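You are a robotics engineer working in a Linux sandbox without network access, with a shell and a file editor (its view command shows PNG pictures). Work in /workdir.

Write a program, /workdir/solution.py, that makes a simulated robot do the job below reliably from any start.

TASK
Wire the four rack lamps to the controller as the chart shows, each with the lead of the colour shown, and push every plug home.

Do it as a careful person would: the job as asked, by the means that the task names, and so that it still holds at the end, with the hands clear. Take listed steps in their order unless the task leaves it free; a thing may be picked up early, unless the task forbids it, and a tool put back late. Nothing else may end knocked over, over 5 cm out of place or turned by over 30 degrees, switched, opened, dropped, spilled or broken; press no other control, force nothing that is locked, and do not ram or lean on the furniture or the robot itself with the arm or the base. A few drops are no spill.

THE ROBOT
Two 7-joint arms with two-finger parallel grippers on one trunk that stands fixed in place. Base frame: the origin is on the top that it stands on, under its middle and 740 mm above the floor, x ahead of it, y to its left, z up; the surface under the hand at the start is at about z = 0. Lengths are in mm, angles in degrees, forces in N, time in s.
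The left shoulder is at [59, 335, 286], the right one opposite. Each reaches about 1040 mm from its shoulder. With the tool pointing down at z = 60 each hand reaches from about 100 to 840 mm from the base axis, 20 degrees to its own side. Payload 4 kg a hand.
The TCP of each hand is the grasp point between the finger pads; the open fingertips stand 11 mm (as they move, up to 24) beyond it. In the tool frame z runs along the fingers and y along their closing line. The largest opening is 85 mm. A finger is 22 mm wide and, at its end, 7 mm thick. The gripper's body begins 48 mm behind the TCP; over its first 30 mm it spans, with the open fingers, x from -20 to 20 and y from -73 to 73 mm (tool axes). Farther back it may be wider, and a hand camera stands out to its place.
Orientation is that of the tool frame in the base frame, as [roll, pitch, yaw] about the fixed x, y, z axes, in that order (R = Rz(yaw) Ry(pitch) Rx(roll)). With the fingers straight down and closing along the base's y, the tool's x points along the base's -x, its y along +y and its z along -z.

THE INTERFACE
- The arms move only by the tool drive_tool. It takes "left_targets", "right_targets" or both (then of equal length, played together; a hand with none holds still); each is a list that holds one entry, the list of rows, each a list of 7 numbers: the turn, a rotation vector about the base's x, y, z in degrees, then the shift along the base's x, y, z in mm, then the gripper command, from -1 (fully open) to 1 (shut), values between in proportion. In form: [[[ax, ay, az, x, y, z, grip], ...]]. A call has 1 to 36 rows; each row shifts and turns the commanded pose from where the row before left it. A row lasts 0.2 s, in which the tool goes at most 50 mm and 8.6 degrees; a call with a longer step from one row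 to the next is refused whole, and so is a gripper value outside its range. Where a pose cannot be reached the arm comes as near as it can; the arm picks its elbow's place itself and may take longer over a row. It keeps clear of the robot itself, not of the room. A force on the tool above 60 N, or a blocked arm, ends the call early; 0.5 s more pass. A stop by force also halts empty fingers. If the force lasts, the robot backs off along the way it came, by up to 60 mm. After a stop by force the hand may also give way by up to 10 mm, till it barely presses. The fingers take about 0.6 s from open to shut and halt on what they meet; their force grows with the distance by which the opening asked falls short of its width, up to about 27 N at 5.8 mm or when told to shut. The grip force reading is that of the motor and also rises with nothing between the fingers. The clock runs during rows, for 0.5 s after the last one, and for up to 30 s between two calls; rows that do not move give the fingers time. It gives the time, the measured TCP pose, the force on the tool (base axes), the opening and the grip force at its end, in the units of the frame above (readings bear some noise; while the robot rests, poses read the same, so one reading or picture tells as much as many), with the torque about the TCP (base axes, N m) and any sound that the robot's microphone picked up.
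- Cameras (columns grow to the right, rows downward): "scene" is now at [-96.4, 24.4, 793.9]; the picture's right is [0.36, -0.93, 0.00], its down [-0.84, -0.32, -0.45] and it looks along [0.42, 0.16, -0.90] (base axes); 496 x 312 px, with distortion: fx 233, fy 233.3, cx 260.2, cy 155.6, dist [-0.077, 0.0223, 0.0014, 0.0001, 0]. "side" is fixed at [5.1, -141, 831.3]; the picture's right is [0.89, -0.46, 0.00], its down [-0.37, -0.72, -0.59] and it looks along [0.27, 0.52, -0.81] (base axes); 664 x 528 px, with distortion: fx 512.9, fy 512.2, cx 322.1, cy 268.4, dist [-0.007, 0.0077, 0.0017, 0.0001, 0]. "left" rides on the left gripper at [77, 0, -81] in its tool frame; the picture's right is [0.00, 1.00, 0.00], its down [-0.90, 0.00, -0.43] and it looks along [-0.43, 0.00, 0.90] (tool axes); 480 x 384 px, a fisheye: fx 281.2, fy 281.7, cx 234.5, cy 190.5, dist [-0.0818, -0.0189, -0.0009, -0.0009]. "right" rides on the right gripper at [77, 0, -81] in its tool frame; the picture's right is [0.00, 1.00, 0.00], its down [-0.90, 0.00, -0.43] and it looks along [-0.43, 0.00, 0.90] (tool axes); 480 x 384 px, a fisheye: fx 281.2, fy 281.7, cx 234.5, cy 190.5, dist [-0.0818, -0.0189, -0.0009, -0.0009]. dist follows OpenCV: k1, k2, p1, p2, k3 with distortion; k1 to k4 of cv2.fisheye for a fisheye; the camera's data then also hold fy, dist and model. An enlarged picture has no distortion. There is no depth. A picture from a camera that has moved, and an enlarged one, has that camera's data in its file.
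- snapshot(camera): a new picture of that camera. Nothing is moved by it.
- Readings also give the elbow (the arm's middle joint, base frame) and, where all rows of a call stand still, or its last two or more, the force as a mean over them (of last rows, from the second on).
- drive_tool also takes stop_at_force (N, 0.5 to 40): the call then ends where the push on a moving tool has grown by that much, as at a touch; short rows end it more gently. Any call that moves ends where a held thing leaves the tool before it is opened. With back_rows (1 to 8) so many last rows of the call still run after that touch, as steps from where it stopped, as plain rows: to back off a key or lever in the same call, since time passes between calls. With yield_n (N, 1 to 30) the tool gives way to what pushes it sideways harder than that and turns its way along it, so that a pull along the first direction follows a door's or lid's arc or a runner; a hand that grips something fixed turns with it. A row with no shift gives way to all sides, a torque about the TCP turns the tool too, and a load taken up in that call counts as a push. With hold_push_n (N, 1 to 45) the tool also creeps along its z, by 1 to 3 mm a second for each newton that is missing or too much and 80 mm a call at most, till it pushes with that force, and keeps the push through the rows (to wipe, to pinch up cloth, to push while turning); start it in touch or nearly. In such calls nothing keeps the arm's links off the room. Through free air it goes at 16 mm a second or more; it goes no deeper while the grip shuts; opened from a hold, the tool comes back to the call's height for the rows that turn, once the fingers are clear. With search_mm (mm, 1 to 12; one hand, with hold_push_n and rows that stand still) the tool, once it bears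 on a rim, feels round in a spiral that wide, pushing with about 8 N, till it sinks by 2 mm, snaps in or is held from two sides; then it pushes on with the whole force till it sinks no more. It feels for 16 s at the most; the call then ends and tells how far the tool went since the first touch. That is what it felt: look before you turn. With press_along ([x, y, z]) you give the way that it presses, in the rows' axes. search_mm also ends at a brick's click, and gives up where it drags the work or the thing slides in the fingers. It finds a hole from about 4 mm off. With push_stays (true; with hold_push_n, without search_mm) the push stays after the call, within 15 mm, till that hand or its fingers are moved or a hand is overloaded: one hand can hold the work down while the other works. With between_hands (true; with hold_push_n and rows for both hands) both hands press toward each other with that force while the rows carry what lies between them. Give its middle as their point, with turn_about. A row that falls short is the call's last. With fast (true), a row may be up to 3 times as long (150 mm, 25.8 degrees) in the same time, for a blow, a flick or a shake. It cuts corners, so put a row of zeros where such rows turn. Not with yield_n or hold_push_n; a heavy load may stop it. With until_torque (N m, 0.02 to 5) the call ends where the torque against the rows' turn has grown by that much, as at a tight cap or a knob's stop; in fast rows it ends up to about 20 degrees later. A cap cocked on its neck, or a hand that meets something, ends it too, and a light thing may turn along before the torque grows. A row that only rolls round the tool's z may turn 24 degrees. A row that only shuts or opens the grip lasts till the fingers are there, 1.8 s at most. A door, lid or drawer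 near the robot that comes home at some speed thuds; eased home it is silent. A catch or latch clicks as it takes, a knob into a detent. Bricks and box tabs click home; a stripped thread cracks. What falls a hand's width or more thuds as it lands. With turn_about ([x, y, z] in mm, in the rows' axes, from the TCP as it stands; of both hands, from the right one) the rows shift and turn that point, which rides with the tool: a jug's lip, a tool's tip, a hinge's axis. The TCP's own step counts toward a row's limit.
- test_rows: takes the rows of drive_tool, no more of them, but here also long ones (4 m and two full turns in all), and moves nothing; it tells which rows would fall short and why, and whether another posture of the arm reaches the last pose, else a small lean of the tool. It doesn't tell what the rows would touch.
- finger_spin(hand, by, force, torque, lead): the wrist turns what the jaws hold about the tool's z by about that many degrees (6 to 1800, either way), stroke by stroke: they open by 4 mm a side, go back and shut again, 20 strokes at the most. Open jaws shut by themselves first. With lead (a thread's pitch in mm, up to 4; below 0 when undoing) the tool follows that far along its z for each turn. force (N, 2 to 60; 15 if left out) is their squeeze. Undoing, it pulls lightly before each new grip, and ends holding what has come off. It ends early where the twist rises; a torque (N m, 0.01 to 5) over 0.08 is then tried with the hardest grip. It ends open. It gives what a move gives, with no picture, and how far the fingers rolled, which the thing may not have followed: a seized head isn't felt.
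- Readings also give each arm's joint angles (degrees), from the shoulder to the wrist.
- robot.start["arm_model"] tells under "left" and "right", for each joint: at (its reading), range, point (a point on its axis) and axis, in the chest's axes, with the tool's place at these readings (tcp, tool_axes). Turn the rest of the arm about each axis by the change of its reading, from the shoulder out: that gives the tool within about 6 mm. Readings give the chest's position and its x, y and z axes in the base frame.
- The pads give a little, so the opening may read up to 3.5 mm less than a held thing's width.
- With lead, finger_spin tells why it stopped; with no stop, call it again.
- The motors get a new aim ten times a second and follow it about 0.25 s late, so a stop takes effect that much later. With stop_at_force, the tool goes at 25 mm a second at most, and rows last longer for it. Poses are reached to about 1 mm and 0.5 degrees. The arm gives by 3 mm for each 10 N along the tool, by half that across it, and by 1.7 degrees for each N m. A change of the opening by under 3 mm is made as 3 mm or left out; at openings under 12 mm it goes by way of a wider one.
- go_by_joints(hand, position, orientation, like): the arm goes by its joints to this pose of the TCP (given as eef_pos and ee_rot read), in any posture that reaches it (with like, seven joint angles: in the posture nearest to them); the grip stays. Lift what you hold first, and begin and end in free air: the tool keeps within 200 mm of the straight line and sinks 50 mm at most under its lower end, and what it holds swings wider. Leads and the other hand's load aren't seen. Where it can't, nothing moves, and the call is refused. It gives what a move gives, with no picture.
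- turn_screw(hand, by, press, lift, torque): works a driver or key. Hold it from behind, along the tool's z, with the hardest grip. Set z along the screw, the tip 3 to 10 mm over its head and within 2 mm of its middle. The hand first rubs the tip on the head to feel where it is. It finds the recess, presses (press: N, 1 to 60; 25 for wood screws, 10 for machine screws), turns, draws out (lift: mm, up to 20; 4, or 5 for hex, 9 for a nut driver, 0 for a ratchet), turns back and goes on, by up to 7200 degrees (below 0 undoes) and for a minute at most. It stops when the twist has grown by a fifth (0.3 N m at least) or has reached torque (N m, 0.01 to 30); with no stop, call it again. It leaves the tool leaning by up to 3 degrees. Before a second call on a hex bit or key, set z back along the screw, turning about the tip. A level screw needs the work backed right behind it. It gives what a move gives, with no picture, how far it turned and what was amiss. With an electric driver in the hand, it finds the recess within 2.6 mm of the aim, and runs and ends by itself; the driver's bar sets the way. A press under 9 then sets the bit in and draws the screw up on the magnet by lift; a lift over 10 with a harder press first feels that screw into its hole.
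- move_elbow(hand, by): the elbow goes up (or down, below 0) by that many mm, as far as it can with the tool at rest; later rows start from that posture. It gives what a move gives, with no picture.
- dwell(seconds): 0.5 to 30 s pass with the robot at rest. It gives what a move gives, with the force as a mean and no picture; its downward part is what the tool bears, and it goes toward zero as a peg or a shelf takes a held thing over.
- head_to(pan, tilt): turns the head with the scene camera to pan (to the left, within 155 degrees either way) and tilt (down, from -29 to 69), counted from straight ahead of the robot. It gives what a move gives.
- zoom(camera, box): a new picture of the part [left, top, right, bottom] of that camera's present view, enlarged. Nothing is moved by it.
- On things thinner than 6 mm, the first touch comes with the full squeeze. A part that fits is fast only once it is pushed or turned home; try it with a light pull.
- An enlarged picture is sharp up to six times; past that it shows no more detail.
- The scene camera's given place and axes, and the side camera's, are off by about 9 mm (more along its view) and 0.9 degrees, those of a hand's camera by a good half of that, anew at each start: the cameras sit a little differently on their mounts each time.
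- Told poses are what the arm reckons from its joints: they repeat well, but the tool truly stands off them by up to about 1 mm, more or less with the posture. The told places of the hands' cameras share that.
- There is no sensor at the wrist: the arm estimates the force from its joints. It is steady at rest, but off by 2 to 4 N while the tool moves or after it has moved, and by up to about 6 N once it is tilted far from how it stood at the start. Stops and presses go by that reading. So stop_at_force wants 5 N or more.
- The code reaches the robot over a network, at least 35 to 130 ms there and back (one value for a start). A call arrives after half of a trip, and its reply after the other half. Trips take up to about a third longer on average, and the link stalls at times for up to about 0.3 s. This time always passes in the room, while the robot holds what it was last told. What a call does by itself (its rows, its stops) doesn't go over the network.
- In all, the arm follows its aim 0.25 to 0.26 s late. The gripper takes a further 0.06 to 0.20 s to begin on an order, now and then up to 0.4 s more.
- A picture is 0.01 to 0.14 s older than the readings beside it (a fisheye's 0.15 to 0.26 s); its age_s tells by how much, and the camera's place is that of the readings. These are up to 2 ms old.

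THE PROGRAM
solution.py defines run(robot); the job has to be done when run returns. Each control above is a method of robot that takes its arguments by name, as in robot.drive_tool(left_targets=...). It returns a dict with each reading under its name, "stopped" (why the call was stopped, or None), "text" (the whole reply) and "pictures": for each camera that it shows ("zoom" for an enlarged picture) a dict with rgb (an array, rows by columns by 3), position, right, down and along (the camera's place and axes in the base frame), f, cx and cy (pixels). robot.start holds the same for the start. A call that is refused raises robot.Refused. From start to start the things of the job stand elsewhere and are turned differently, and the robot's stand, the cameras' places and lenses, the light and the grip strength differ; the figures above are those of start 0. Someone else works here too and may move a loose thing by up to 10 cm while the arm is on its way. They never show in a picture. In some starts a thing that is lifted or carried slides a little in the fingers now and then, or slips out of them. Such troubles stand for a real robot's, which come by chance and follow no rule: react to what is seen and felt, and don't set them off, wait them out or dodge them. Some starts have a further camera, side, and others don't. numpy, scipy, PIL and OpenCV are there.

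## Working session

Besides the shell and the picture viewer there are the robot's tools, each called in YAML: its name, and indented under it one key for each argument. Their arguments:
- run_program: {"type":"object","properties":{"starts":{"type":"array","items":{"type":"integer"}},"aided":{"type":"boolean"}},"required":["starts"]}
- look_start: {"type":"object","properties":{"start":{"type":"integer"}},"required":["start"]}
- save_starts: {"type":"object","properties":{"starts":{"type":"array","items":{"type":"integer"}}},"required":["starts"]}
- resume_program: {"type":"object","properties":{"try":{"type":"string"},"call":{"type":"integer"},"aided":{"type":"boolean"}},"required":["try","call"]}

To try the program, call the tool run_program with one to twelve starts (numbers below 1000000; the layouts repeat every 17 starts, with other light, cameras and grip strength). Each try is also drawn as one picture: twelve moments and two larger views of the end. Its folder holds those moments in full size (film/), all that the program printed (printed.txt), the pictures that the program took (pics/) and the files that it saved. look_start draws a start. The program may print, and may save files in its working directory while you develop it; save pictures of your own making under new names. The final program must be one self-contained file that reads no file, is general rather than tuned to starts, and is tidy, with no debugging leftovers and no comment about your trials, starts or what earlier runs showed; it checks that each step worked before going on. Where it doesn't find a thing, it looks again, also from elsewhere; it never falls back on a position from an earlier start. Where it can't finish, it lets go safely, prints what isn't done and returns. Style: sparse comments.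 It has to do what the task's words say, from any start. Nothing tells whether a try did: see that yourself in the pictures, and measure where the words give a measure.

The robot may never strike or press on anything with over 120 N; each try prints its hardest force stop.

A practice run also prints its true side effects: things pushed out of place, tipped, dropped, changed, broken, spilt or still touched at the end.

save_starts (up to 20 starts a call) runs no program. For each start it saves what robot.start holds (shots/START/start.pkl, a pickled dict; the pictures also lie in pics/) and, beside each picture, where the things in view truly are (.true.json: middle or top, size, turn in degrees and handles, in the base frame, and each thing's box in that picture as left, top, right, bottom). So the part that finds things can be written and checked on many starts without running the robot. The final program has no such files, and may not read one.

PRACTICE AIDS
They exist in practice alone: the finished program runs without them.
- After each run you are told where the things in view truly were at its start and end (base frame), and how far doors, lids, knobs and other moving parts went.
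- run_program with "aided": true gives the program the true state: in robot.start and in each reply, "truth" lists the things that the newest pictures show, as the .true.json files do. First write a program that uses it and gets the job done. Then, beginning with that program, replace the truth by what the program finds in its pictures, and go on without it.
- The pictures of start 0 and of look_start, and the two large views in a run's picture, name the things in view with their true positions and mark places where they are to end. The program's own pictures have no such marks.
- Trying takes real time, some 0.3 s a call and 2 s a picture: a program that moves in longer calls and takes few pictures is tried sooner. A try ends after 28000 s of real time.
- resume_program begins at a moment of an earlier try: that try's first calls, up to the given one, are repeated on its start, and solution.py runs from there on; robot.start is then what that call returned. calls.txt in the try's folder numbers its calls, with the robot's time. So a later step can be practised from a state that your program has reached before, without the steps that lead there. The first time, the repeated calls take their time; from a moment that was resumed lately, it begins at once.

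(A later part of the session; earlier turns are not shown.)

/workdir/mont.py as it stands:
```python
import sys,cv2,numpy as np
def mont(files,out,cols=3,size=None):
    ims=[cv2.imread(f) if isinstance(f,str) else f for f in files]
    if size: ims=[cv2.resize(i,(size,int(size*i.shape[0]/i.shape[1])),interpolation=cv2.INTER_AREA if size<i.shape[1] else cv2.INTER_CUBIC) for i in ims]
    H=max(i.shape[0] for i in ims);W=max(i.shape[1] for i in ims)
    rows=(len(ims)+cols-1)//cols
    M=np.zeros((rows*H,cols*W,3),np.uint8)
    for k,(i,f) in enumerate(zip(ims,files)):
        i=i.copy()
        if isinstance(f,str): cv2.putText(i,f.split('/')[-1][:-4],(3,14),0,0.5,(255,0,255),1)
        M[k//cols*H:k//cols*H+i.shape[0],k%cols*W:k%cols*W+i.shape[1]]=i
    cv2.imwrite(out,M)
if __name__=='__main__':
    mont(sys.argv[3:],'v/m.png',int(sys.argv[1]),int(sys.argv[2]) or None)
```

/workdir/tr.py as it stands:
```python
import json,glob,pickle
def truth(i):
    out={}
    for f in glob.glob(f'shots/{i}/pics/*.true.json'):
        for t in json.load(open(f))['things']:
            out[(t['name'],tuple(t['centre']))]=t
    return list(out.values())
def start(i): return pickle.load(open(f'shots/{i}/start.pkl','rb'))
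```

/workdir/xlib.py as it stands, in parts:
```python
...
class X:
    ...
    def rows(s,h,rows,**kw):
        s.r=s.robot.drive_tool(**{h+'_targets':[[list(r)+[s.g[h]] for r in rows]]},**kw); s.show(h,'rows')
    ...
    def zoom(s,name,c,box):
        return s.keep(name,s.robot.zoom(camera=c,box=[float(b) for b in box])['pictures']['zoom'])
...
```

```bash
cd /workdir; cut -c1-190 runs/005_start7/printed.txt | sed 's/right//; s/T \[[^]]*\]//'
```

```text
go [420 330 320] left 1.6 [419.7, 330.2, 320.4] [-179.8, -0.1, 179.9] F [-2.1, -3.1, 1.2]  gap 85.1 0.0 []
go [300 -20  32]  5.0 [299.7, -19.9, 32.3] [180.0, 0.0, 179.9] F [0.6, -0.4, 0.0]  gap 33.7 0.2 []
go [300 -20  15]  8.2 [299.8, -19.4, 23.2] [-180.0, -0.1, 179.9] F [1.2, 0.8, -0.8]  gap 33.7 0.1 ['stopped in row 13 (right hand): the force on the tool changed by
go [300 -20  32]  9.4 [300.1, -20.6, 31.8] [-180.0, 0.0, -179.6] F [0.9, -0.2, -1.6]  gap 16.4 0.0 []
go [300 -20  15]  12.0 [299.9, -20.4, 24.1] [-180.0, -0.1, -179.6] F [1.1, -1.2, -0.6]  gap 16.4 0.0 ['stopped in row 10 (right hand): the force on the tool changed 
go [300 -20  80]  13.4 [300.3, -20.0, 79.9] [180.0, -0.1, 179.9] F [1.0, 0.6, -0.9]  gap 33.7 0.0 []
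go [347.7 -60.8  67.3]  17.0 [346.9, -60.6, 67.1] [-180.0, 8.5, -94.2] F [0.3, 0.1, -1.1]  gap 33.7 0.1 []
go [347.7 -60.8  27.3]  18.8 [348.0, -60.4, 27.5] [-179.9, 7.9, -94.2] F [2.5, 0.1, -0.2]  gap 33.7 0.2 []
rows  20.2 [348.1, -60.5, 27.4] [-179.9, 7.9, -94.2] F [2.6, 0.1, -0.1]  gap 15.1 26.5 []
go [347.7 -60.8  72.3]  21.4 [347.4, -61.6, 72.7] [179.8, 8.1, -93.7] F [0.6, 0.0, -1.4]  gap 15.1 26.8 []
go [358.8 -19.2  64.3]  24.9 [359.3, -18.5, 64.6] [-179.9, 7.7, 179.9] F [0.8, -0.6, 0.2]  gap 15.1 26.8 []
go [376.8 -19.2  64.3]  26.1 [376.7, -19.2, 64.3] [180.0, 8.0, -180.0] F [0.7, -0.1, -1.4]  gap 15.1 27.0 []
--- offset 0 4 [388.84695143 -19.2         68.30049541]
go [384.8 -19.2  68.3]  27.4 [384.6, -19.1, 68.4] [180.0, 8.0, -180.0] F [2.0, 0.2, -0.6]  gap 15.1 26.7 []
go [404.8 -19.2  68.3]  29.6 [392.3, -19.5, 65.6] [180.0, 7.9, -180.0] F [-1.3, 0.0, -3.4]  gap 15.1 27.0 ['stopped in row 8 (right hand): the force on the tool ch
go [384.8 -19.2  68.3]  31.1 [384.7, -18.6, 71.3] [180.0, 8.1, -180.0] F [2.2, 1.6, -0.8]  gap 15.1 26.7 []
--- offset 0 -4 [388.84695143 -19.2         60.30049541]
go [384.8 -19.2  60.3]  32.3 [383.8, -19.1, 59.5] [180.0, 8.0, -180.0] F [0.7, 0.0, -0.2]  gap 15.1 27.0 []
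go [404.8 -19.2  60.3]  34.7 [389.7, -18.6, 60.1] [-179.9, 7.9, -179.9] F [-0.7, 0.4, -1.2]  gap 15.1 26.6 ['stopped in row 9 (right hand): the force on the tool cha
go [384.8 -19.2  60.3]  36.0 [385.4, -20.0, 60.8] [-179.9, 7.9, -179.9] F [1.6, 0.9, -0.9]  gap 15.1 27.0 []
--- offset 4 0 [388.84695143 -15.2         64.30049541]
go [384.8 -15.2  64.3]  37.2 [384.9, -15.2, 64.4] [179.6, 8.4, -180.0] F [1.3, 0.5, -1.4]  gap 15.1 26.8 []
go [404.8 -15.2  64.3]  39.5 [389.7, -14.7, 63.6] [180.0, 7.9, 179.9] F [0.7, -0.3, -1.5]  gap 14.8 26.9 ['stopped in row 9 (right hand): the force on the tool change
go [384.8 -15.2  64.3]  40.9 [384.6, -15.6, 65.0] [180.0, 7.9, 179.9] F [1.2, 0.5, -0.7]  gap 14.8 27.1 []
--- offset 0 2.5 [388.84695143 -19.2         66.80049541]
go [384.8 -19.2  66.8]  42.1 [385.4, -19.0, 66.5] [180.0, 8.4, 179.9] F [1.3, 0.2, -1.3]  gap 14.8 26.6 []
go [404.8 -19.2  66.8]  44.5 [393.7, -19.3, 65.8] [180.0, 8.0, -179.9] F [0.1, 1.5, -2.5]  gap 14.8 27.1 ['stopped in row 9 (right hand): the force on the tool chan
go [384.8 -19.2  66.8]  46.2 [384.7, -19.3, 67.6] [180.0, 8.1, -179.9] F [-0.2, 0.9, -1.4]  gap 14.8 26.5 []
--- offset 0 -2.5 [388.84695143 -19.2         61.80049541]
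go [384.8 -19.2  61.8]  47.5 [385.3, -19.4, 61.8] [180.0, 8.1, -179.9] F [1.7, 0.2, -0.2]  gap 14.8 26.5 []
go [404.8 -19.2  61.8]  49.6 [389.7, -18.9, 61.7] [-179.9, 7.6, -179.9] F [2.2, 1.1, -0.4]  gap 14.8 27.0 ['stopped in row 8 (right hand): the force on the tool cha
go [384.8 -19.2  61.8]  50.9 [384.9, -19.4, 61.7] [-179.9, 8.2, 179.7] F [1.2, 0.8, -0.2]  gap 14.8 26.4 []
--- offset 2.5 0 [388.84695143 -16.7         64.30049541]
go [384.8 -16.7  64.3]  52.1 [384.5, -16.6, 64.6] [-179.9, 8.2, -179.8] F [0.7, 1.0, -0.8]  gap 14.8 26.5 []
go [404.8 -16.7  64.3]  54.2 [389.5, -16.1, 64.1] [-179.8, 7.6, -179.9] F [0.4, 1.3, -0.7]  gap 14.8 26.8 ['stopped in row 7 (right hand): the force on the tool cha
go [384.8 -16.7  64.3]  55.5 [385.1, -17.2, 65.0] [179.6, 8.2, -179.9] F [2.5, -0.7, -0.7]  gap 14.8 26.5 []
--- offset -2.5 0 [388.84695143 -21.7         64.30049541]
go [384.8 -21.7  64.3]  56.6 [384.7, -21.8, 64.2] [-179.8, 8.1, 179.7] F [0.9, 0.3, -0.2]  gap 14.8 26.7 []
go [404.8 -21.7  64.3]  58.8 [389.7, -21.8, 63.4] [-179.8, 8.1, 179.7] F [1.0, -0.3, -0.4]  gap 14.8 26.6 ['stopped in row 8 (right hand): the force on the tool chan
go [384.8 -21.7  64.3]  60.1 [384.8, -21.5, 64.8] [179.7, 8.1, -179.9] F [1.5, 0.4, -1.6]  gap 14.8 27.0 []
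--- offset 0 1.3 [388.84695143 -19.2         65.60049541]
go [384.8 -19.2  65.6]  61.3 [384.3, -19.5, 65.6] [-179.8, 8.1, -179.8] F [1.1, 1.0, -0.5]  gap 14.8 27.4 []
go [404.8 -19.2  65.6]  63.9 [393.9, -19.2, 66.1] [-179.8, 7.8, -179.6] F [-0.4, 1.5, 0.4]  gap 14.8 26.9 ['stopped in row 10 (right hand): the force on the tool ch
go [384.8 -19.2  65.6]  65.6 [384.4, -19.9, 65.6] [179.7, 7.9, 179.8] F [0.2, 1.0, -0.3]  gap 14.8 26.8 []
--- offset 0 -1.3 [388.84695143 -19.2         63.00049541]
go [384.8 -19.2  63. ]  66.8 [385.3, -19.3, 62.8] [-179.8, 7.9, 179.8] F [0.4, 0.0, -1.1]  gap 14.8 27.3 []
go [404.8 -19.2  63. ]  69.0 [390.1, -18.6, 63.0] [-179.8, 7.9, 179.9] F [1.6, -0.6, -1.3]  gap 14.8 26.8 ['stopped in row 8 (right hand): the force on the tool chan
go [384.8 -19.2  63. ]  70.3 [384.7, -19.4, 62.3] [179.7, 8.4, 179.8] F [-0.4, -0.6, -0.1]  gap 14.8 26.5 []
--- offset 1.3 0 [388.84695143 -17.9         64.30049541]
go [384.8 -17.9  64.3]  71.5 [384.8, -18.3, 64.2] [-179.8, 7.9, -179.7] F [0.8, 0.5, -0.7]  gap 14.8 26.7 []
go [404.8 -17.9  64.3]  73.7 [392.2, -18.9, 65.7] [-179.8, 7.8, -179.7] F [0.5, 1.3, -0.6]  gap 14.8 26.5 ['stopped in row 8 (right hand): the force on the tool cha
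go [384.8 -17.9  64.3]  75.2 [384.7, -17.4, 63.9] [179.8, 8.1, 179.6] F [1.6, 0.6, -1.3]  gap 14.8 26.9 []
--- offset 0 0 [388.84695143 -19.2         64.30049541]
go [384.8 -19.2  64.3]  76.4 [384.6, -18.7, 63.7] [179.8, 8.1, -179.9] F [1.0, -0.1, 0.1]  gap 14.8 26.8 []
go [404.8 -19.2  64.3]  78.8 [391.4, -18.7, 65.0] [179.9, 7.9, -179.9] F [-1.3, 0.2, 0.8]  gap 14.8 26.6 ['stopped in row 9 (right hand): the force on the tool chan
go [384.8 -19.2  64.3]  80.3 [385.1, -19.2, 62.5] [179.9, 8.2, -179.9] F [1.4, 0.5, 0.2]  gap 14.8 27.2 []
go [384.8 -19.2  64.3]  81.5 [384.5, -19.5, 64.9] [-179.7, 8.0, 179.9] F [-0.7, 0.1, 0.0]  gap 14.8 27.2 []
rows  82.6 [385.4, -19.5, 64.5] [-179.7, 8.0, 179.9] F [-0.3, 0.5, 0.2]  gap 14.8 27.0 []
rows  83.8 [386.4, -19.3, 64.5] [-179.7, 8.0, 179.9] F [0.5, 2.0, -0.3]  gap 14.8 26.7 []
rows  85.0 [387.5, -19.4, 65.5] [-179.7, 8.0, 179.9] F [1.3, 0.5, -1.3]  gap 14.8 27.3 []
rows  86.2 [388.5, -19.7, 65.1] [-179.7, 8.0, 179.9] F [0.1, 1.2, -0.5]  gap 14.8 26.4 []
rows  87.4 [389.5, -19.6, 65.0] [-179.7, 8.0, 179.9] F [1.0, -0.5, -0.1]  gap 14.8 26.7 []
rows  88.6 [390.3, -19.6, 65.0] [-179.7, 8.0, 179.9] F [0.5, 0.3, -0.4]  gap 14.8 27.3 []
rows  89.8 [391.3, -19.4, 65.2] [-179.7, 7.9, 179.9] F [-0.4, 1.0, -0.5]  gap 14.8 26.9 []
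rows  91.0 [391.8, -19.3, 65.2] [-179.7, 7.9, 179.9] F [-1.3, 1.3, -0.5]  gap 14.8 26.6 []
rows  92.2 [392.3, -19.2, 65.1] [-179.7, 7.8, 179.9] F [-2.9, 0.8, 0.0]  gap 14.8 27.2 []
rows  93.4 [392.8, -19.3, 65.0] [-179.7, 7.8, 180.0] F [-3.8, 0.7, 0.0]  gap 14.8 26.6 []
rows  94.6 [393.0, -19.3, 65.1] [-179.7, 7.8, 180.0] F [-4.4, 0.5, 0.3]  gap 14.8 26.6 []
rows  95.8 [393.9, -19.0, 65.1] [-179.7, 7.7, 180.0] F [-5.0, 1.0, 0.7]  gap 14.8 27.2 []
rows  97.0 [396.2, -19.1, 65.3] [-179.7, 7.8, 180.0] F [-3.5, 1.2, 1.7]  gap 14.8 26.8 []
rows  98.1 [396.2, -19.1, 65.3] [-179.7, 7.8, 180.0] F [-4.0, 1.0, 1.9]  gap 14.8 27.0 []
rows  99.3 [396.5, -19.1, 65.3] [-179.7, 7.7, 180.0] F [-5.7, 0.2, 2.2]  gap 14.8 26.5 []
rows  100.5 [397.0, -19.0, 65.3] [-179.6, 7.6, -180.0] F [-7.7, 0.2, 2.9]  gap 14.8 26.7 []
rows  101.7 [397.1, -19.0, 65.3] [-179.6, 7.5, -180.0] F [-8.3, 0.2, 3.0]  gap 14.8 26.8 []
rows  102.9 [397.4, -19.0, 65.3] [-179.6, 7.5, -180.0] F [-9.8, -0.6, 3.5]  gap 14.8 27.2 []
rows  104.1 [397.9, -18.9, 65.4] [-179.6, 7.4, 180.0] F [-11.8, -0.8, 3.0]  gap 14.8 26.4 []
rows  105.3 [398.4, -18.8, 65.4] [-179.6, 7.3, -179.9] F [-13.8, -0.4, 3.0]  gap 14.8 26.5 []
rows  106.5 [398.5, -18.7, 65.3] [-179.6, 7.2, -179.9] F [-14.3, -0.5, 3.1]  gap 14.8 26.9 []
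rows  107.7 [398.8, -18.7, 65.4] [-179.5, 7.1, -179.9] F [-15.0, -0.5, 2.9]  gap 14.8 27.0 []
rows  109.0 [398.8, -18.8, 65.3] [-179.7, 7.3, -179.8] F [-14.0, 0.4, 3.9]  gap 14.8 26.7 []
rows  110.2 [398.8, -18.7, 65.3] [-179.6, 7.3, -179.9] F [-12.1, -0.2, 2.1]  gap 14.8 26.5 []
rows  111.4 [398.8, -18.8, 65.2] [-179.7, 7.4, -179.9] F [-10.3, 1.4, 1.1]  gap 14.8 26.8 []
rows  112.6 [398.8, -18.7, 65.2] [-179.7, 7.5, -180.0] F [-8.6, 0.3, 1.0]  gap 14.8 26.7 []
rows  113.8 [398.7, -18.8, 65.1] [-179.8, 7.6, -179.9] F [-6.5, 1.8, 0.2]  gap 14.8 26.7 []
rows  115.0 [398.7, -18.7, 65.1] [-179.7, 7.7, 180.0] F [-5.1, 0.7, 0.1]  gap 14.8 26.7 []
rows  116.2 [398.6, -18.8, 65.0] [-179.8, 7.8, -179.9] F [-3.1, 2.5, -0.8]  gap 14.8 26.7 []
rows  117.5 [398.6, -18.7, 65.0] [-179.7, 7.9, 179.9] F [-1.5, 1.3, -0.8]  gap 14.8 26.6 []
rows  118.6 [398.2, -18.9, 64.9] [-179.9, 8.0, 180.0] F [1.5, 2.3, -1.6]  gap 14.8 26.6 []
rows  119.8 [397.2, -19.1, 65.1] [-179.7, 8.1, 179.9] F [2.3, 0.5, -0.6]  gap 14.8 26.8 []
rows  121.0 [395.9, -19.1, 64.8] [-179.7, 8.1, 179.9] F [3.2, 1.4, -1.2]  gap 14.8 26.6 []
rows  122.2 [395.9, -19.1, 64.8] [-179.7, 8.1, 179.9] F [3.2, 1.5, -1.1]  gap 14.8 26.9 []
rows  123.4 [394.9, -19.1, 65.0] [-179.7, 8.1, 179.9] F [2.9, 0.2, -1.4]  gap 14.8 26.3 []
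rows  124.6 [392.1, -18.8, 65.1] [-179.7, 7.9, 179.9] F [-1.0, 0.9, -0.4]  gap 14.8 26.6 []
```

```bash
cd /workdir; P=runs/005_start7; python3 mont.py 3 0 $P/g0.png $P/g1.png $P/i0.0_-4.0.png $P/i0.0_1.3.png $P/g2.png $P/g3.png; sed -n '78,84p' $P/calls.txt
cat > x5.py <<'E'
def run(robot):
    x=X(robot); h='right'; x.g[h]=1
    for i in range(10): x.rows(h,[[0,0,0,1.5,0,0],[0]*6,[0]*6]); print(x.r.get('sound'))
    x.zoom('g2',h,[165,165,305,305])
    for i in range(14): x.rows(h,[[0,0,0,-2.5,0,0],[0]*6,[0]*6])
    x.zoom('g3',h,[165,165,305,305])
    print(x.r['text'])
E
cat xlib.py x5.py > solution.py
```

```text
78 104.1 s drive_tool
79 105.3 s drive_tool
80 106.5 s drive_tool
81 107.7 s drive_tool
82 107.8 s zoom
83 109.0 s drive_tool
84 110.2 s drive_tool
```

View /workdir/v/m.png

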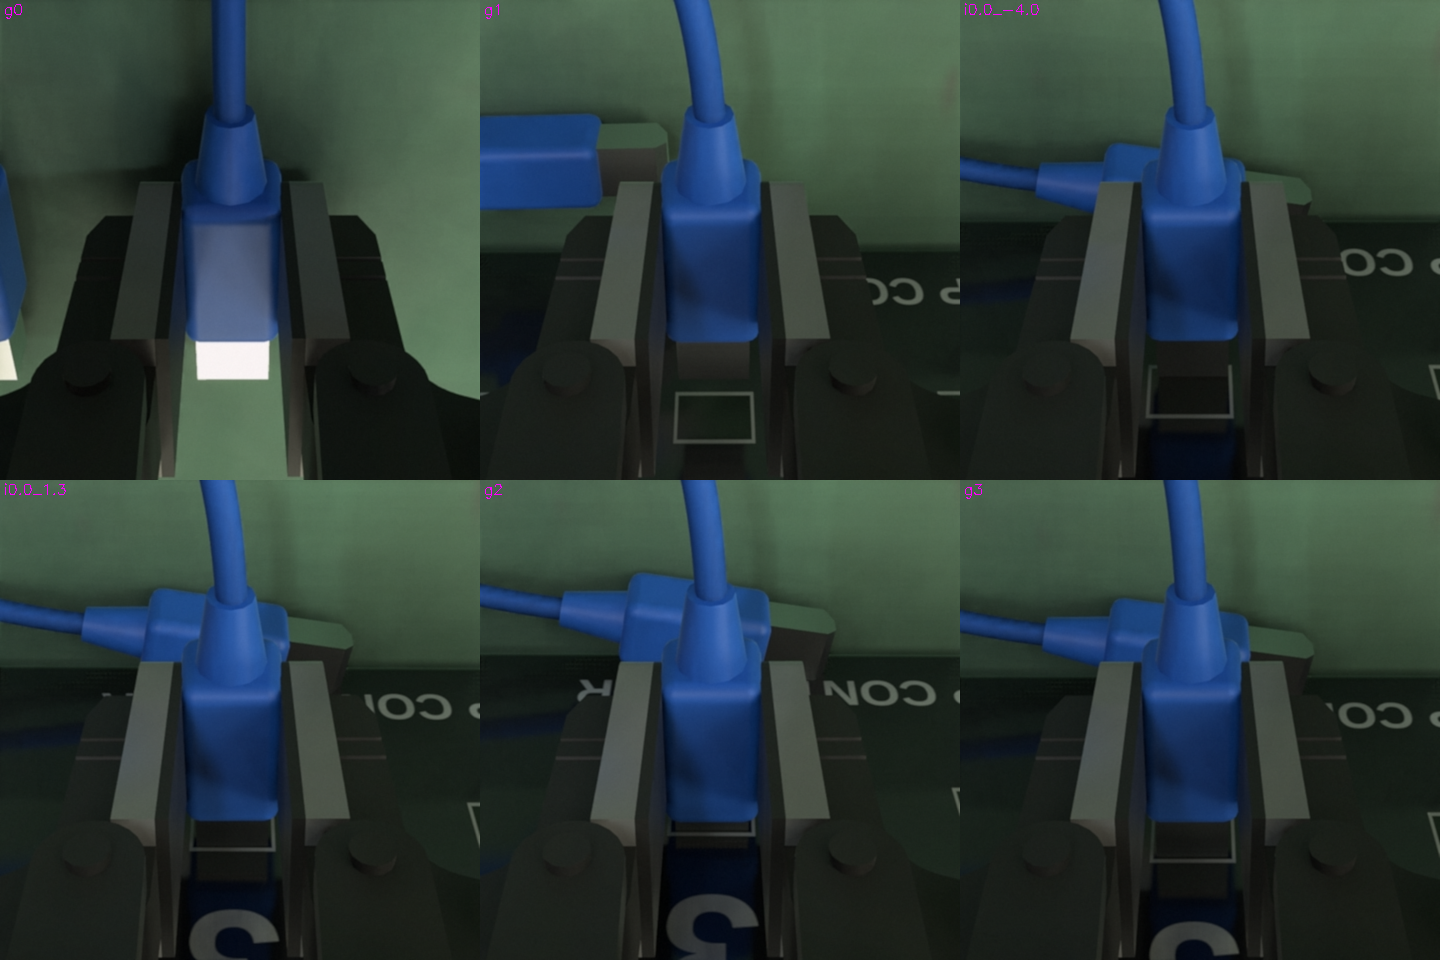

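resume_program:
  try: "005_start7"
  call: 81
  aided: true

```text
start 7: the program ran to its end; ended at 137 s after 26 calls; force stops 0; side effects: blue lead a is still touched; picture: runs/006_start7/film.png
truly, at the start (base frame, mm): red lead middle [215.0, -288.0, 3.0]; red plug middle [215.0, -123.0, 7.0], turned -8.0 degrees; red plug middle [257.0, -129.0, 7.0], turned -8.0 degrees; yellow lead middle [228.0, 294.0, 4.0]; yellow plug middle [205.0, 128.0, 7.0], turned -179.0 degrees; yellow plug middle [250.0, 134.0, 7.0], turned 176.0 degrees; blue lead middle [358.0, -219.0, 3.0]; blue plug middle [348.0, -56.0, 7.0], turned -4.0 degrees; blue plug middle [390.0, -59.0, 7.0], turned -4.0 degrees; green lead middle [298.0, 217.0, 3.0]; green plug middle [330.0, 57.0, 7.0], turned -166.0 degrees; green plug middle [371.0, 69.0, 7.0], turned -159.0 degrees; thumb nut middle [453.0, -424.0, 8.0], turned 0.0 degrees; wiring chart middle [634.0, 91.0, 133.0], turned -88.0 degrees; thumb nut middle [443.0, -481.0, 8.0], turned 0.0 degrees; steel roller middle [311.0, -465.0, 26.0], turned -90.0 degrees
truly, at the end (base frame, mm): red lead middle [209.0, -286.0, 3.0]; red plug middle [215.0, -123.0, 7.0], turned -8.0 degrees; red plug middle [255.0, -128.0, 7.0], turned -20.0 degrees; yellow lead middle [228.0, 294.0, 4.0]; yellow plug middle [205.0, 128.0, 7.0], turned -179.0 degrees; yellow plug middle [250.0, 134.0, 7.0], turned 176.0 degrees; blue lead middle [313.0, -137.0, 9.0]; blue plug middle [390.0, -20.0, 44.0], turned -90.0 degrees; blue plug middle [411.0, -22.0, 7.0], turned -10.0 degrees; green lead middle [298.0, 217.0, 3.0]; green plug middle [330.0, 57.0, 7.0], turned -166.0 degrees; green plug middle [371.0, 69.0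, 7.0], turned -159.0 degrees; wiring chart middle [634.0, 91.0, 133.0], turned -88.0 degrees; thumb nut middle [453.0, -424.0, 8.0], turned 0.0 degrees
9, -18.9, 65.0] [-179.4, 6.3, -179.5] F [-28.2, -2.1, 6.9] T [-0.24, 0.3, -0.04] gap 15.1 27.0 []
rows right 122.1 [403.8, -18.8, 64.9] [-179.4, 6.5, -179.7] F [-23.4, -2.4, 6.0] T [-0.25, 0.24, -0.03] gap 15.1 26.9 []
rows right 123.3 [403.7, -18.9, 64.9] [-179.5, 6.7, -179.7] F [-19.3, -0.1, 4.5] T [-0.19, 0.2, 0.04] gap 15.1 27.0 []
rows right 124.5 [403.6, -18.8, 64.8] [-179.5, 7.0, -179.8] F [-14.4, -0.4, 3.6] T [-0.21, 0.16, 0.05] gap 15.1 26.7 []
rows right 125.7 [403.5, -19.0, 64.7] [-179.7, 7.2, -179.8] F [-10.7, 1.5, 2.3] T [-0.16, 0.13, 0.09] gap 15.1 26.6 []
rows right 126.9 [403.3, -18.9, 64.6] [-179.7, 7.4, 180.0] F [-6.3, 0.9, 1.4] T [-0.16, 0.07, 0.1] gap 14.8 27.1 []
rows right 128.1 [403.2, -19.0, 64.5] [-179.9, 7.7, -180.0] F [-3.6, 2.7, 0.5] T [-0.14, -0.01, 0.19] gap 14.8 26.4 []
rows right 129.3 [403.0, -19.0, 64.4] [-179.8, 8.0, 179.9] F [2.2, 2.2, -1.3] T [-0.18, 0.01, 0.23] gap 14.8 26.6 []
rows right 130.5 [402.8, -18.9, 64.5] [-179.8, 8.3, 179.9] F [7.6, 3.1, -2.9] T [-0.16, -0.07, 0.25] gap 14.8 27.0 []
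rows right 131.7 [401.3, -19.1, 64.4] [-179.8, 8.3, 179.9] F [11.7, 3.6, -4.4] T [-0.15, 0.23, 0.26] gap 14.8 26.9 []
rows right 132.9 [395.0, -19.0, 64.4] [-179.7, 8.0, 180.0] F [4.4, 2.1, -3.0] T [-0.18, 0.26, 0.15] gap 14.8 26.6 []
rows right 134.1 [391.1, -19.5, 64.8] [-179.7, 8.0, 179.9] F [-1.6, 1.0, -0.5] T [-0.19, -0.26, 0.19] gap 14.8 26.9 ['heard: pop']
rows right 135.3 [389.2, -19.6, 64.6] [-179.7, 8.0, 179.9] F [1.1, -0.6, -0.4] T [0.12, 0.19, 0.09] gap 14.8 26.6 []
rows right 136.5 [386.1, -19.8, 64.5] [-179.7, 8.0, 179.9] F [0.4, 0.2, -1.7] T [-0.1, -0.01, 0.11] gap 14.8 26.7 []
clock: 136.5
left_eef_pos: [420.0, 330.0, 320.0]
left_ee_rot: [180.0, -0.1, 179.9]
left_force: [-2.3, -3.7, 0.9]
left_mean force: [-2.25, -3.71, 0.87]
left_wrist_torque: [0.68, -0.62, 0.06]
left_finger_gap: 85.1
left_finger_force: 0.1
left_joint angles: [-34.3, 10.8, -41.0, 94.9, 7.2, 77.1, 172.3]
left_elbow: [117.9, 377.9, 700.2]
right_eef_pos: [386.1, -19.8, 64.5]
right_ee_rot: [-179.7, 8.0, 179.9]
right_force: [0.4, 0.2, -1.7]
right_mean force: [-0.47, 0.24, -0.84]
right_wrist_torque: [-0.1, -0.01, 0.11]
right_finger_gap: 14.8
right_finger_force: 26.7
right_joint angles: [17.1, 45.6, -47.1, 109.0, 56.9, 47.4, 82.9]
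right_elbow: [346.0, -250.1, 583.9]
right joints allow a turn about the tool's z of: [360.0, -100.0]
chest position: [0.0, 0.0, 285.8]
chest axes: [[1.0, 0.0, 0.0], [0.0, 1.0, 0.0], [0.0, 0.0, 1.0]]
head pan, tilt: [0.0, 60.6]
```

```bash
cd /workdir; P=runs/006_start7; grep rows $P/printed.txt | head -12 | cut -c1-170;  python3 mont.py 3 0 $P/g2.png $P/g3.png
```

```text
rows right 108.9 [402.9, -19.1, 65.5] [-179.6, 7.4, -179.9] F [-10.4, 0.8, 2.3] T [-0.25, -0.02, 0.05] gap 14.8 27.5 ['heard: snap']
rows right 110.1 [403.0, -19.1, 65.5] [-179.6, 7.2, -179.9] F [-13.1, 0.4, 3.1] T [-0.28, 0.0, 0.04] gap 14.8 26.5 []
rows right 111.3 [403.0, -19.1, 65.5] [-179.5, 7.2, -179.8] F [-14.8, 0.1, 3.5] T [-0.28, 0.01, 0.04] gap 14.8 26.6 []
rows right 112.4 [403.1, -19.1, 65.6] [-179.5, 7.1, -179.8] F [-16.5, -0.2, 4.0] T [-0.29, 0.01, 0.02] gap 14.8 26.7 []
rows right 113.6 [403.1, -19.1, 65.6] [-179.4, 7.0, -179.8] F [-20.4, -1.3, 6.9] T [-0.32, 0.02, -0.01] gap 14.8 27.1 []
rows right 114.8 [403.2, -19.1, 65.6] [-179.4, 6.9, -179.8] F [-22.2, -1.8, 7.4] T [-0.33, 0.05, -0.02] gap 14.8 26.8 []
rows right 116.0 [403.3, -19.0, 65.6] [-179.3, 6.7, -179.7] F [-25.8, -2.6, 8.3] T [-0.34, 0.09, -0.04] gap 14.8 26.2 []
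rows right 117.2 [403.4, -19.0, 65.6] [-179.3, 6.6, -179.6] F [-27.4, -3.0, 8.5] T [-0.33, 0.13, -0.08] gap 15.1 26.5 []
rows right 118.4 [403.7, -18.8, 65.3] [-179.3, 6.2, -179.6] F [-30.3, -3.5, 7.4] T [-0.31, 0.23, -0.07] gap 15.1 26.8 []
rows right 119.6 [403.9, -18.8, 65.1] [-179.2, 6.1, -179.6] F [-31.4, -3.7, 7.9] T [-0.27, 0.31, -0.07] gap 15.1 26.6 []
rows right 120.9 [403.9, -18.9, 65.0] [-179.4, 6.3, -179.5] F [-28.2, -2.1, 6.9] T [-0.24, 0.3, -0.04] gap 15.1 27.0 []
rows right 122.1 [403.8, -18.8, 64.9] [-179.4, 6.5, -179.7] F [-23.4, -2.4, 6.0] T [-0.25, 0.24, -0.03] gap 15.1 26.9 []
```

View /workdir/v/m.png

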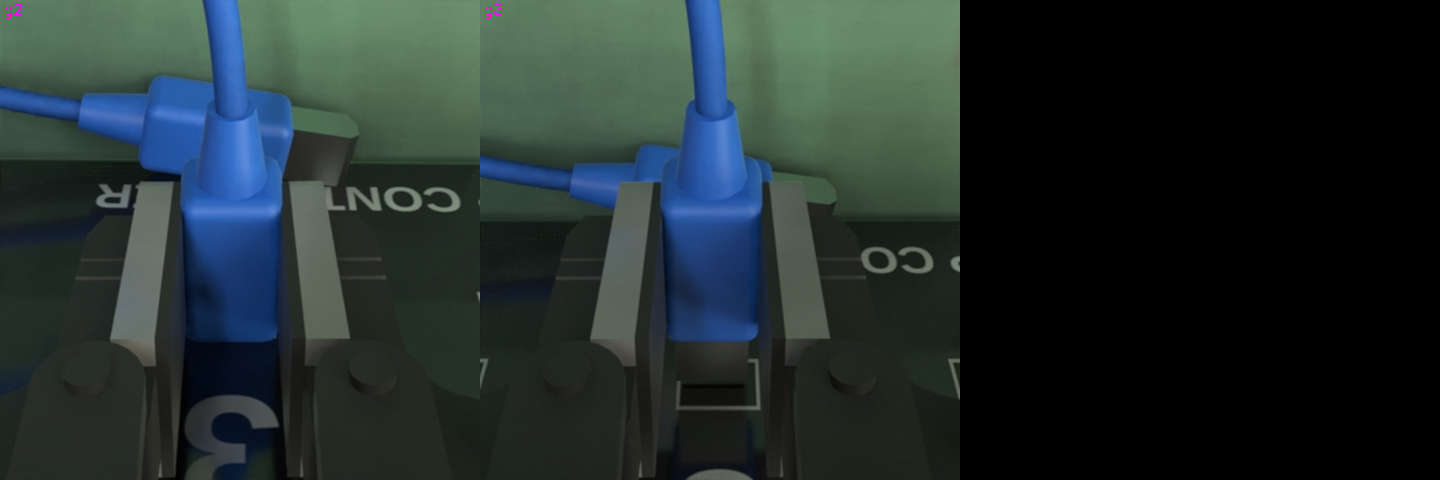

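```bash
cd /workdir; python3 mont.py 4 0 $(for i in 0 1 3 4 5 6 8 9 11 12 14 16; do echo shots/$i/pics/000_scene.png; done); python3 - <<'E'
from tr import *
import numpy as np
for i in range(17):
    s=start(i); print(i,[(c,round(p['f']),p['rgb'].shape[:2],round(p['cx']),round(p['cy'])) for c,p in s['pictures'].items() if c!='side'],s['pictures']['scene']['position'])
E
```

```text
0 [('scene', 233, (312, 496), 260, 156), ('right', 281, (384, 480), 234, 190), ('left', 281, (384, 480), 234, 190)] [-96.4  24.4 793.9]
1 [('scene', 258, (312, 496), 260, 156), ('right', 281, (384, 480), 234, 190), ('left', 281, (384, 480), 234, 190)] [-89.3  -5.9 796.4]
2 [('scene', 258, (312, 496), 260, 156), ('right', 281, (384, 480), 234, 190), ('left', 281, (384, 480), 234, 190)] [-87.6   5.8 797.9]
3 [('scene', 287, (312, 496), 260, 156), ('right', 281, (384, 480), 234, 190), ('left', 281, (384, 480), 234, 190)] [-88.7  21.5 799.7]
4 [('scene', 226, (312, 496), 260, 156), ('right', 281, (384, 480), 234, 190), ('left', 281, (384, 480), 234, 190)] [-104.4   23.8  788.1]
5 [('scene', 216, (312, 496), 260, 156), ('right', 281, (384, 480), 234, 190), ('left', 281, (384, 480), 234, 190)] [-88.8   6.9 796.9]
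6 [('scene', 226, (312, 496), 260, 156), ('right', 281, (384, 480), 234, 190), ('left', 281, (384, 480), 234, 190)] [-87.6  18.8 790.3]
7 [('scene', 243, (312, 496), 260, 156), ('right', 281, (384, 480), 234, 190), ('left', 281, (384, 480), 234, 190)] [-8.770e+01  1.000e-01  7.976e+02]
8 [('scene', 264, (312, 496), 260, 156), ('right', 281, (384, 480), 234, 190), ('left', 281, (384, 480), 234, 190)] [-92.4 -14.5 794.7]
9 [('scene', 225, (312, 496), 260, 156), ('right', 281, (384, 480), 234, 190), ('left', 281, (384, 480), 234, 190)] [-100.4  -11.2  788. ]
10 [('scene', 264, (312, 496), 260, 156), ('right', 281, (384, 480), 234, 190), ('left', 281, (384, 480), 234, 190)] [-98.9  17.3 790.3]
11 [('scene', 281, (312, 496), 260, 156), ('right', 281, (384, 480), 234, 190), ('left', 281, (384, 480), 234, 190)] [-94.3   4.5 792. ]
12 [('scene', 244, (312, 496), 260, 156), ('right', 281, (384, 480), 234, 190), ('left', 281, (384, 480), 234, 190)] [-89.5 -12.2 796.9]
13 [('scene', 248, (312, 496), 260, 156), ('right', 281, (384, 480), 234, 190), ('left', 281, (384, 480), 234, 190)] [-88.8   3.2 796.7]
14 [('scene', 288, (312, 496), 260, 156), ('right', 281, (384, 480), 234, 190), ('left', 281, (384, 480), 234, 190)] [-86.8  -4.7 798.7]
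15 [('scene', 249, (312, 496), 260, 156), ('right', 281, (384, 480), 234, 190), ('left', 281, (384, 480), 234, 190)] [-90.3  -8.9 795.7]
16 [('scene', 274, (312, 496), 260, 156), ('right', 281, (384, 480), 234, 190), ('left', 281, (384, 480), 234, 190)] [-86.3   6.4 799.1]
```

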